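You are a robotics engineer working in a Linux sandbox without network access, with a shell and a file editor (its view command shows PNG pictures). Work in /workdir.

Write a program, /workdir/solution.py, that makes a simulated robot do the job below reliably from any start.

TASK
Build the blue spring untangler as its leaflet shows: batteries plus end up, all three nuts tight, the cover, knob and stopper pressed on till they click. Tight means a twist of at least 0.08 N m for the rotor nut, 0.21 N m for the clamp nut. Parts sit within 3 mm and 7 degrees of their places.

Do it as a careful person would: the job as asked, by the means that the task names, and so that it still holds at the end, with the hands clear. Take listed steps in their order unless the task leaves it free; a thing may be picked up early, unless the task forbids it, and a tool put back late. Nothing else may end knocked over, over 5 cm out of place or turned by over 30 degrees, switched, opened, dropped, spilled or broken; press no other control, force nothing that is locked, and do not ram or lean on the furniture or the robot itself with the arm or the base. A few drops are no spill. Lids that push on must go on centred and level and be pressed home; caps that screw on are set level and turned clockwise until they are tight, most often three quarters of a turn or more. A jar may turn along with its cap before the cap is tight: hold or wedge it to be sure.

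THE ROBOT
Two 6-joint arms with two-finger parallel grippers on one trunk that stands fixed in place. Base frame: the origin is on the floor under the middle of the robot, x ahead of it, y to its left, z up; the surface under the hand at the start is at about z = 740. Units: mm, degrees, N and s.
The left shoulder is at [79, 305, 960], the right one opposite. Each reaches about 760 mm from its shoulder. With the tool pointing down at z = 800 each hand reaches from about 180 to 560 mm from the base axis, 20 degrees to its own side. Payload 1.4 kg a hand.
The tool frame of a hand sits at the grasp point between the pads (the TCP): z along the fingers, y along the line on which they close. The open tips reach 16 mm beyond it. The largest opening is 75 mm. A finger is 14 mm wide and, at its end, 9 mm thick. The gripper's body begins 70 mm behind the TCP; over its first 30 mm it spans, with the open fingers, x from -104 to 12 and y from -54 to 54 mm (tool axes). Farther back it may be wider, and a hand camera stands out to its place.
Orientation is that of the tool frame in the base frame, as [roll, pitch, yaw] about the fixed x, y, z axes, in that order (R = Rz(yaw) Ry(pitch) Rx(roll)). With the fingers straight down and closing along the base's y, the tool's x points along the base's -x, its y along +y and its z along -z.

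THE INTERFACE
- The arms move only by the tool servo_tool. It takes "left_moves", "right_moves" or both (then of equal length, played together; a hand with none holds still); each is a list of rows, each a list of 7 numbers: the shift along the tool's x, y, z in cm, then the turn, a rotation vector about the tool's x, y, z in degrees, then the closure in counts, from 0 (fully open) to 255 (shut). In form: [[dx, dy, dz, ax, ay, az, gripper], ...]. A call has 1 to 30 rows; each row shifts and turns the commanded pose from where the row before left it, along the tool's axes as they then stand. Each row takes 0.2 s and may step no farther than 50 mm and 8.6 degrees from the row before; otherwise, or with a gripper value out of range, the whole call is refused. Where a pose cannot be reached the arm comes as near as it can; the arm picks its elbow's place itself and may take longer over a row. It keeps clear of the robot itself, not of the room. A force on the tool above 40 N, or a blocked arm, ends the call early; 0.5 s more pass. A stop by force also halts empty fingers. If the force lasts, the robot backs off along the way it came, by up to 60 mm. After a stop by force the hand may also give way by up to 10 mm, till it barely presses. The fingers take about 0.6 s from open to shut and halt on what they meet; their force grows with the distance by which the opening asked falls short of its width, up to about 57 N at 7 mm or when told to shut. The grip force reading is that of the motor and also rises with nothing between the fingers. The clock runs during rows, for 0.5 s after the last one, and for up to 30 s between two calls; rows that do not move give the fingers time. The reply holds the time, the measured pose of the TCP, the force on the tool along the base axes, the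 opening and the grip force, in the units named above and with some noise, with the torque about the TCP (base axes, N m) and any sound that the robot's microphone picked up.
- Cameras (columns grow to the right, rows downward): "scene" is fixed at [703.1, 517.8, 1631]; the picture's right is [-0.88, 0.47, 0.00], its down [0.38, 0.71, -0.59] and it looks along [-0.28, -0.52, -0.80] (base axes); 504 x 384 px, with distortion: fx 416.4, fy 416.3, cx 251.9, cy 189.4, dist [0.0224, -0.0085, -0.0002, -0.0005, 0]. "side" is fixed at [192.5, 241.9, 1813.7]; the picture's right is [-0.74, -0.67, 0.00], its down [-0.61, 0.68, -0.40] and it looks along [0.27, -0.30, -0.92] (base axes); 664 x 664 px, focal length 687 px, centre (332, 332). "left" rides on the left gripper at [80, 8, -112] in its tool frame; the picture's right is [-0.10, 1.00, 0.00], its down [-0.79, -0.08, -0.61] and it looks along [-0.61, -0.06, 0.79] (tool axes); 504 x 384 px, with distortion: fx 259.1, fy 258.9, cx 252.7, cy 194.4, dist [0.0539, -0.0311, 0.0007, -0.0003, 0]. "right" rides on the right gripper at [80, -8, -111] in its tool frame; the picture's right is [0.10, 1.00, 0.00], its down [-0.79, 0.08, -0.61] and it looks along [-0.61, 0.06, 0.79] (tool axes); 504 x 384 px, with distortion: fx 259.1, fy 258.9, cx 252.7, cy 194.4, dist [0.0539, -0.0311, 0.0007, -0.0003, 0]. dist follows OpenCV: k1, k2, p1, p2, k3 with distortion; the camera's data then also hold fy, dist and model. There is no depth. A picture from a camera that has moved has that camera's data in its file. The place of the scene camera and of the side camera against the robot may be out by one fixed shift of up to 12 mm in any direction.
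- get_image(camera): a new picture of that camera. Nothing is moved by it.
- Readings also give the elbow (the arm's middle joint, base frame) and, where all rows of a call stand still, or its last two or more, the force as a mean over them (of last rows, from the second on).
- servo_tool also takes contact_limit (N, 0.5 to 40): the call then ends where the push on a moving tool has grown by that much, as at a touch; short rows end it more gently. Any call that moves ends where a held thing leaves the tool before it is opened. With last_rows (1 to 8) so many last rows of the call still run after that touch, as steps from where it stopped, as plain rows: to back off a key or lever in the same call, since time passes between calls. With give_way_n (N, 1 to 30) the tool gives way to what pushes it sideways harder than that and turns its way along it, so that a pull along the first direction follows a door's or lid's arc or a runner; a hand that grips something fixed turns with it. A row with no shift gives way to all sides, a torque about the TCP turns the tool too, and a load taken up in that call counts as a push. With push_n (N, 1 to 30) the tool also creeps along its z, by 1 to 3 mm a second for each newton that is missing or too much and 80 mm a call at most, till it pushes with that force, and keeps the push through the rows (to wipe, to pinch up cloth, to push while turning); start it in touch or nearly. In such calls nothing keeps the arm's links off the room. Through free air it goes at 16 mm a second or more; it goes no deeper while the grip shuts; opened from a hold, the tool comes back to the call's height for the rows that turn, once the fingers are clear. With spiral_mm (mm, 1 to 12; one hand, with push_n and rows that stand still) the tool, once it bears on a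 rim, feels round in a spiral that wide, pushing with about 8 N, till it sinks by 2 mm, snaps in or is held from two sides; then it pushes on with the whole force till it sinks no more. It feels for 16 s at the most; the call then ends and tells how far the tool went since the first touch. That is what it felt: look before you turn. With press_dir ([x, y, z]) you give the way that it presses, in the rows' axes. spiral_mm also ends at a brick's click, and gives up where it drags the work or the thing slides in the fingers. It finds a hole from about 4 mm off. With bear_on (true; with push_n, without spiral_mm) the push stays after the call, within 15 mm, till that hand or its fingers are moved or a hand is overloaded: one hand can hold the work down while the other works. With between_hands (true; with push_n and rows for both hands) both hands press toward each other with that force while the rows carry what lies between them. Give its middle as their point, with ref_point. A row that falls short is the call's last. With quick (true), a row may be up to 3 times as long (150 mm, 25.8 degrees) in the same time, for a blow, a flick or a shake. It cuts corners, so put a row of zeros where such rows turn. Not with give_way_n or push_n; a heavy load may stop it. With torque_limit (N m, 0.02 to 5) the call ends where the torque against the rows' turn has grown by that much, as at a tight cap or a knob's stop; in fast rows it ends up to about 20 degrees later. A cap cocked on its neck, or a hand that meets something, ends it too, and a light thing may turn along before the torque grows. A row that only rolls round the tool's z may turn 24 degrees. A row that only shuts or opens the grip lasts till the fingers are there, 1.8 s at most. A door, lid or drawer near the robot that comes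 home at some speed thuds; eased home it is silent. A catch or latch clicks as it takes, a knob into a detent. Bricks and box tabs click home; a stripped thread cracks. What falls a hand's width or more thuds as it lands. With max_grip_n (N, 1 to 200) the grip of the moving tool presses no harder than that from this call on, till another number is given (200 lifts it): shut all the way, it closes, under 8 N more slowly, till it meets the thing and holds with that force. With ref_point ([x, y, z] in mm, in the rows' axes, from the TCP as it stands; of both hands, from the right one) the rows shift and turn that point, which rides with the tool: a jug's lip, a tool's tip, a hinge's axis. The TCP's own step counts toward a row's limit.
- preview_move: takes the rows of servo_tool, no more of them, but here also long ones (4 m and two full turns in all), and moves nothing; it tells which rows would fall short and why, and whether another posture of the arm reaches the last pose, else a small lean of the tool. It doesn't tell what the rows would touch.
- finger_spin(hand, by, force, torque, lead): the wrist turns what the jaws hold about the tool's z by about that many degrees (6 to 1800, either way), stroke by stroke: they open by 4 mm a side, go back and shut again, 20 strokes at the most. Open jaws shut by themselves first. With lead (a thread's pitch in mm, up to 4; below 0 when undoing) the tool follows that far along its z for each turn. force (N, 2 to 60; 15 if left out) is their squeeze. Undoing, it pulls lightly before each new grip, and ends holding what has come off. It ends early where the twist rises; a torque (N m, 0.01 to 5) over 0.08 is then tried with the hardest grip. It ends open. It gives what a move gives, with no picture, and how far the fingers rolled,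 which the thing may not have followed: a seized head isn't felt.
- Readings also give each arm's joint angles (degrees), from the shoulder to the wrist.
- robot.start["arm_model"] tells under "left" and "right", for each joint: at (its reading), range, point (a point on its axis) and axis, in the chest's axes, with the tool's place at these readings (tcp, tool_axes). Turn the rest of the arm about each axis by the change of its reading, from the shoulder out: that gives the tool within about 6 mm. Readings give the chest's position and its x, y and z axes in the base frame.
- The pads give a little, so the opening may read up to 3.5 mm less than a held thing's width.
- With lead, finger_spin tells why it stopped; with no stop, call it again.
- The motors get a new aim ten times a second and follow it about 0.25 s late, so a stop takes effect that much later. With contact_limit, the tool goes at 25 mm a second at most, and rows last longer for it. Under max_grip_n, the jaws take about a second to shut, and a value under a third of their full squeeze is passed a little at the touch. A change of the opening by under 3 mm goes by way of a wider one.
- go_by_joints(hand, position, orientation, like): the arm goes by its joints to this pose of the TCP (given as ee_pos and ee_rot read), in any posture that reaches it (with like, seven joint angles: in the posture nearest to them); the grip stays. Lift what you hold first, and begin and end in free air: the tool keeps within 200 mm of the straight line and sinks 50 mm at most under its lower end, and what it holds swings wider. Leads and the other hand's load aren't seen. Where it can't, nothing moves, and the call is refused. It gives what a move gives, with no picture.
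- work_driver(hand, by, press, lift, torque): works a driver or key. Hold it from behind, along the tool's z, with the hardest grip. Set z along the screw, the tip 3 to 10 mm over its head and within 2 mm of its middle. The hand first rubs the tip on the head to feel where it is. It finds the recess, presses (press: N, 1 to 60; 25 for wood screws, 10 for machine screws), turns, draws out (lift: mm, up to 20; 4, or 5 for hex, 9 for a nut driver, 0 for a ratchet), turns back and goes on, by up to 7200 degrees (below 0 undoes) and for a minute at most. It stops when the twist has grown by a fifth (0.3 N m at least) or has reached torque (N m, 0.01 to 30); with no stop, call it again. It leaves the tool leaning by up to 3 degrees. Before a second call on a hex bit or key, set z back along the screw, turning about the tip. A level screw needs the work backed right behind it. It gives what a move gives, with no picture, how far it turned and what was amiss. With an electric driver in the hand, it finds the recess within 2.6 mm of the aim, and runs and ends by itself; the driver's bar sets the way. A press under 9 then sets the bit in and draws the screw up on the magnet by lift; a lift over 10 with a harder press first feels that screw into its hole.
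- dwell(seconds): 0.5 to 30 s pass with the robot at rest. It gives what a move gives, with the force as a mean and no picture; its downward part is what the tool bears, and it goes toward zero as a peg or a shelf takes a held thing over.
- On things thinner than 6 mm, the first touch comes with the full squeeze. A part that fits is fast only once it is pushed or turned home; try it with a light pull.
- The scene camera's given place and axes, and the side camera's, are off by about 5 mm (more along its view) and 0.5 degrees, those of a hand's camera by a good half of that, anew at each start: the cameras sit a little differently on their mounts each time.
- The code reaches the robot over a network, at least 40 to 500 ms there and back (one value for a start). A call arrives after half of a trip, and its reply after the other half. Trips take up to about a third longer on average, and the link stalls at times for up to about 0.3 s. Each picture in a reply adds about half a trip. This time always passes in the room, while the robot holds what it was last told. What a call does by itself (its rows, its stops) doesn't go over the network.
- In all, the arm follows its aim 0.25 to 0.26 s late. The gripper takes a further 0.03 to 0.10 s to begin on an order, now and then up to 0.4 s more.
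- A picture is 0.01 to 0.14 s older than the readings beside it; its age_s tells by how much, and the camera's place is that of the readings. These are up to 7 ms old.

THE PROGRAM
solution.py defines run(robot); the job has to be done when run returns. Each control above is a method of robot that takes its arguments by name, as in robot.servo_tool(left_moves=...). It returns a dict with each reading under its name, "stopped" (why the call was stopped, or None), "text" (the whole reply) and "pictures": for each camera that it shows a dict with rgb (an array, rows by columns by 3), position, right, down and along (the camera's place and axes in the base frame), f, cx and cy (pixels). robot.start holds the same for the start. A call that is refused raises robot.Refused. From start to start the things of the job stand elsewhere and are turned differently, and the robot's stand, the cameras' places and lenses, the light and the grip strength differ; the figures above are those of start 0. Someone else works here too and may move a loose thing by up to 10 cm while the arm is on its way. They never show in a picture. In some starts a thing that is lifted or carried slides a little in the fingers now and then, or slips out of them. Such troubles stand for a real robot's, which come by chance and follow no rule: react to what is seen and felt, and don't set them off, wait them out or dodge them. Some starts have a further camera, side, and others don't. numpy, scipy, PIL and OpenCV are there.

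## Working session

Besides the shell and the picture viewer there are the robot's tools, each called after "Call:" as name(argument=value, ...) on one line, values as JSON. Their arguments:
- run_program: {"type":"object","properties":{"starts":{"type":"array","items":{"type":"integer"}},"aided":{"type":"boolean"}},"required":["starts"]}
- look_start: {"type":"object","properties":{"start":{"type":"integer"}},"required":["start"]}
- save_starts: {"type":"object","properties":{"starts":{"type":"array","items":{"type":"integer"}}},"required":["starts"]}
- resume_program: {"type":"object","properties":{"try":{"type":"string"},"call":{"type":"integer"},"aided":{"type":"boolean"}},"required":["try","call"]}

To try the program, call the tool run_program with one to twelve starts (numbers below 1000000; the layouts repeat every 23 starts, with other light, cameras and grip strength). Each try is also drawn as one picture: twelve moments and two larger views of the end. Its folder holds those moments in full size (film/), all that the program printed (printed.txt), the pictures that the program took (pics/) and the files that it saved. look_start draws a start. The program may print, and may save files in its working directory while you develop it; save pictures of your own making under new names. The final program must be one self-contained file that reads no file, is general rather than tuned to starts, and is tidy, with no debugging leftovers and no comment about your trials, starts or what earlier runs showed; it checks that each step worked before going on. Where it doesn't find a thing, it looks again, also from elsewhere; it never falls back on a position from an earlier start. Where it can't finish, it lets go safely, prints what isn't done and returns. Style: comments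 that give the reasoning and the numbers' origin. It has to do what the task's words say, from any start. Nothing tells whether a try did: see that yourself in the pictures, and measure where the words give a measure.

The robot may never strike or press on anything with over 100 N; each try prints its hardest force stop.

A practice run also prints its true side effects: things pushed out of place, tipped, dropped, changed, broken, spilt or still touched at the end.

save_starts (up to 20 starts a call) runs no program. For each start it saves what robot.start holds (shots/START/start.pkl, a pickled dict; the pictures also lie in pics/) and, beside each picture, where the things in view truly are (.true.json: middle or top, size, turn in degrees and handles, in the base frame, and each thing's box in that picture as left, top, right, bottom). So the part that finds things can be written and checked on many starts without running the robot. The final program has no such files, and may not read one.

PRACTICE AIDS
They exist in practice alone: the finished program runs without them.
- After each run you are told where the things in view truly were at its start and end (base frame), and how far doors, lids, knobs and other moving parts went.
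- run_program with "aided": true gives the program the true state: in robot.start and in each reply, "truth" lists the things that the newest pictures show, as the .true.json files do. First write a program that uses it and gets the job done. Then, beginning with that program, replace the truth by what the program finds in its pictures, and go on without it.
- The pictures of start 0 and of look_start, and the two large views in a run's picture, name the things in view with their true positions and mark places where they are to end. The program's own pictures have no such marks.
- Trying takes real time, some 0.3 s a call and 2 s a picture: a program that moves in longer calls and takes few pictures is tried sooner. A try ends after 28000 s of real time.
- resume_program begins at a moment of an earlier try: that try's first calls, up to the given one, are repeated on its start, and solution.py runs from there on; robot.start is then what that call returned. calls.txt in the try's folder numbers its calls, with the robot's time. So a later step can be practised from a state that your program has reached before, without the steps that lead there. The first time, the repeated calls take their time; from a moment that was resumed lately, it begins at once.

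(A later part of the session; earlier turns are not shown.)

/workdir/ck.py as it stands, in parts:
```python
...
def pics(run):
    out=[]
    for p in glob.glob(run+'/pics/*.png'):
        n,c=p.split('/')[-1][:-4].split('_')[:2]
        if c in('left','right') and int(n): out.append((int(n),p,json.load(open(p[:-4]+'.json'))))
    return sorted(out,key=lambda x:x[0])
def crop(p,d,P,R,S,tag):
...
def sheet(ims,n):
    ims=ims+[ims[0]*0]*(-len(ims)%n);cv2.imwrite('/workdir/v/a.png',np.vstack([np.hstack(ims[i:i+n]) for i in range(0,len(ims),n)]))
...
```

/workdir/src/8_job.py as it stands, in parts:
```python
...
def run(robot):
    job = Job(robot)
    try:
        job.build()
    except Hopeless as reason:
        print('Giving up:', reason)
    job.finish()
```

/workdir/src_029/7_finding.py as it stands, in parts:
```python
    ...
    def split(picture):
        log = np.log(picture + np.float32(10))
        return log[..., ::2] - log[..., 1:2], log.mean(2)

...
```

View /workdir/v/b.png

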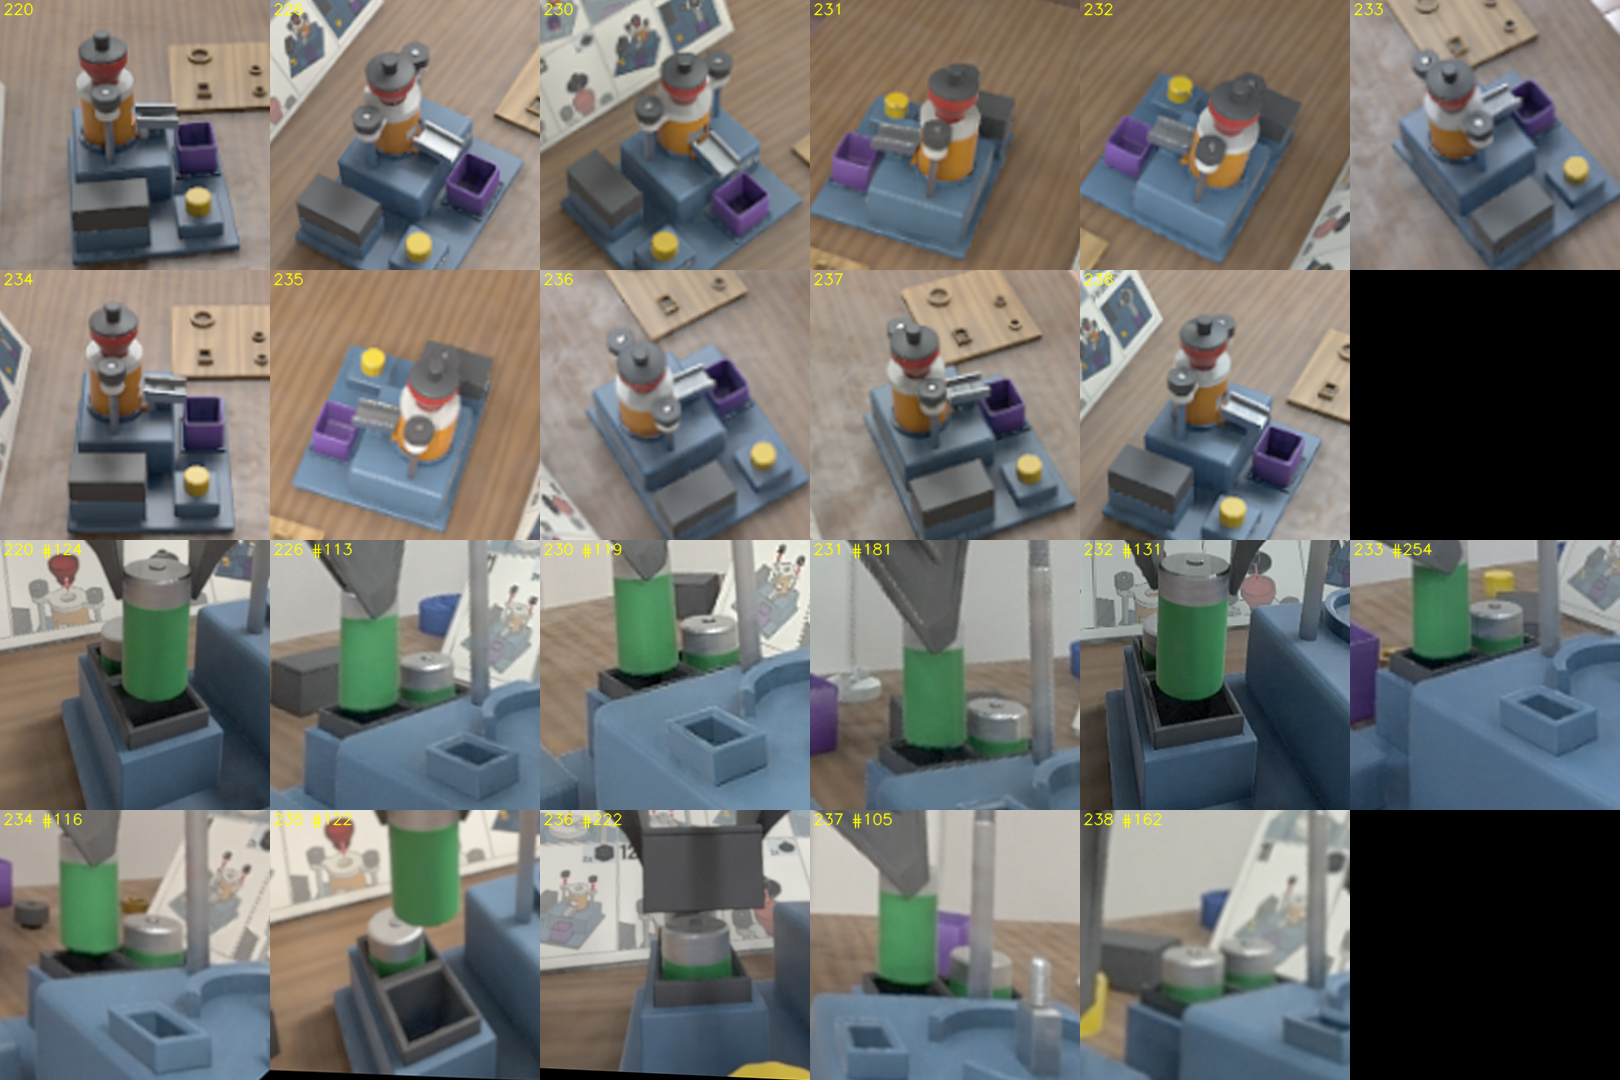

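View /workdir/v/a.png

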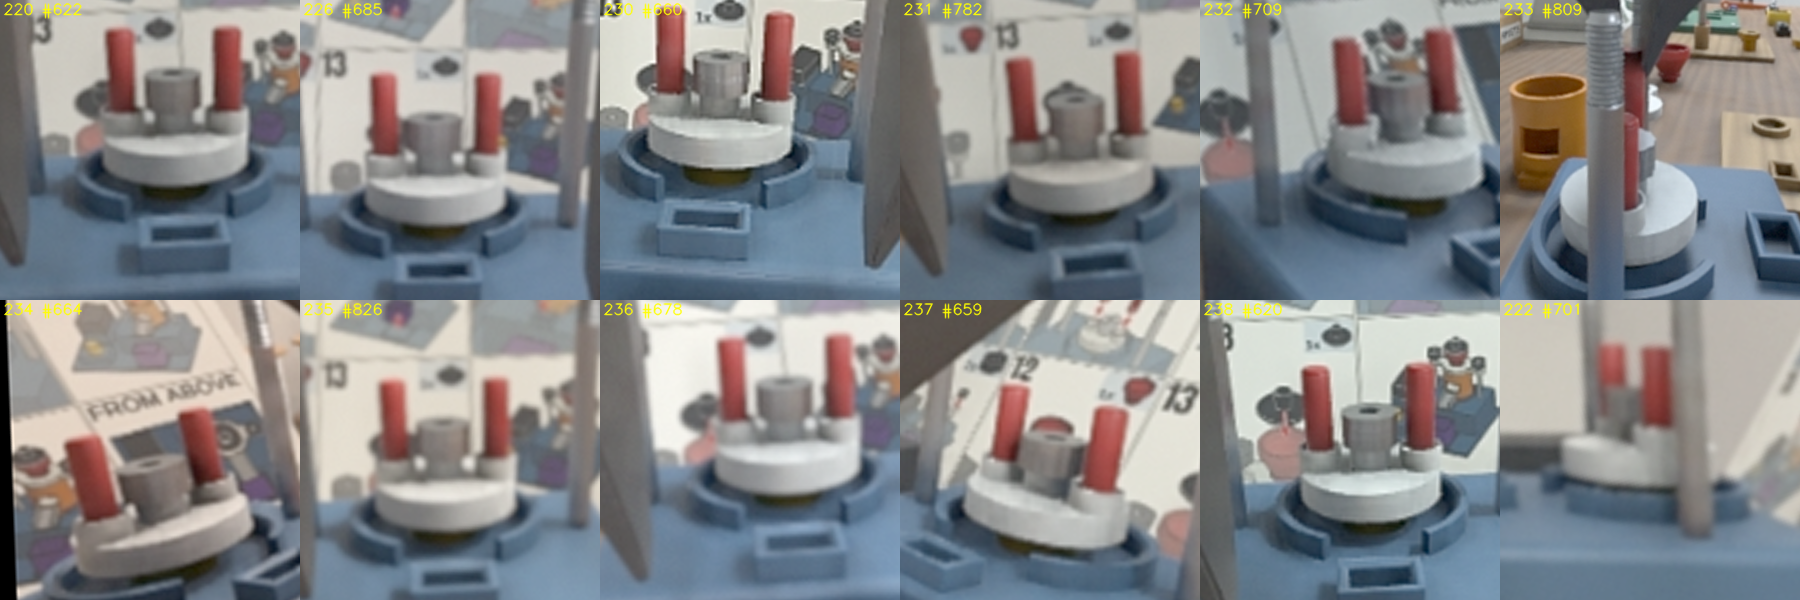

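```bash
cd /workdir && python3 - <<'EOF'
import sys; sys.argv=['x','ends29.txt']
exec(open('ck.py').read().split("if __name__")[0])
ims=[]
def add(run,lo,hi,P,R,most):
    got=[x for x in (crop(p,d,P,R,180,f"{run[-3:]} {n}{p.split('_')[-1][0]}") for n,p,d in pics(run) if lo<n<hi) if x is not None]
    got=[got[int(k)] for k in np.linspace(0,len(got)-1,min(most,len(got)))]; ims.extend(got+[got[0]*0]*(-len(got)%10))
add('runs/029_start235',610,800,[585,55,825],55,30)
add('runs/029_start233',28,130,[500,30,780],160,20)
add('runs/029_start237',640,720,[652,-199,770],110,10)
sheet(ims,10)
EOF
```

```text
(no output)
```

View /workdir/v/a.png

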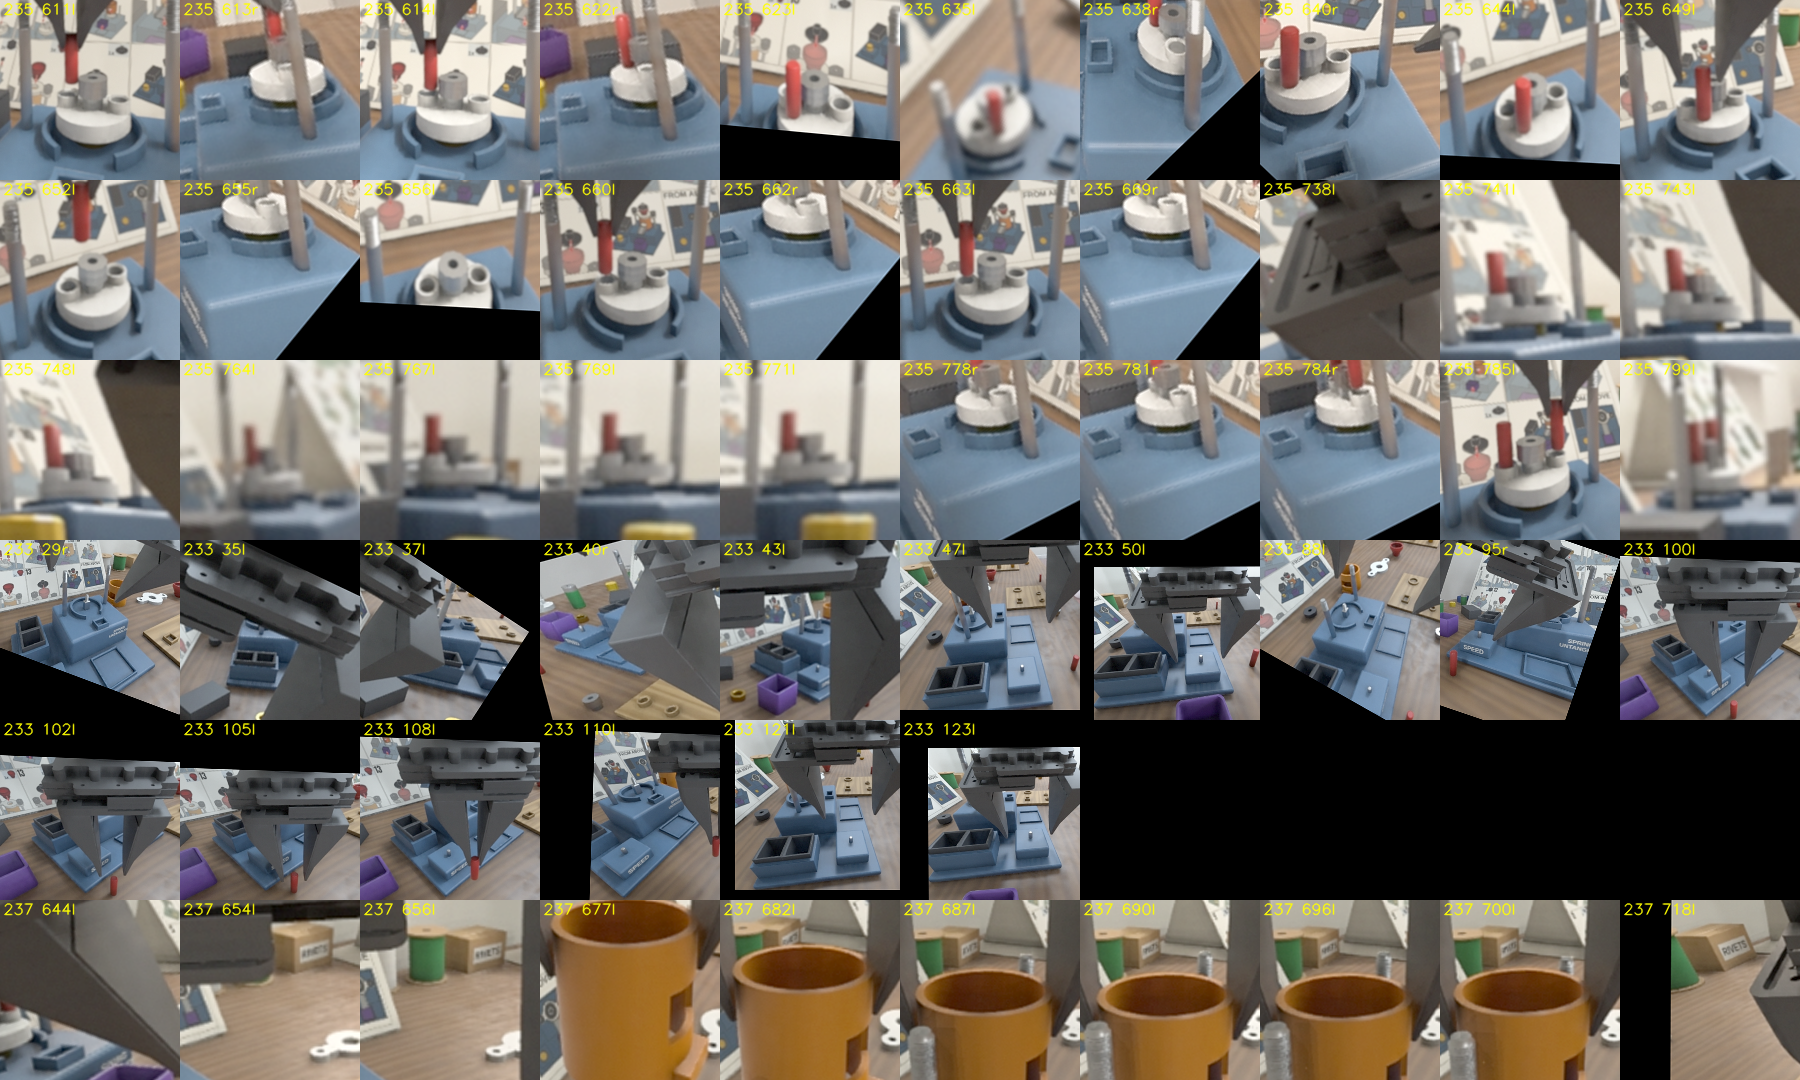

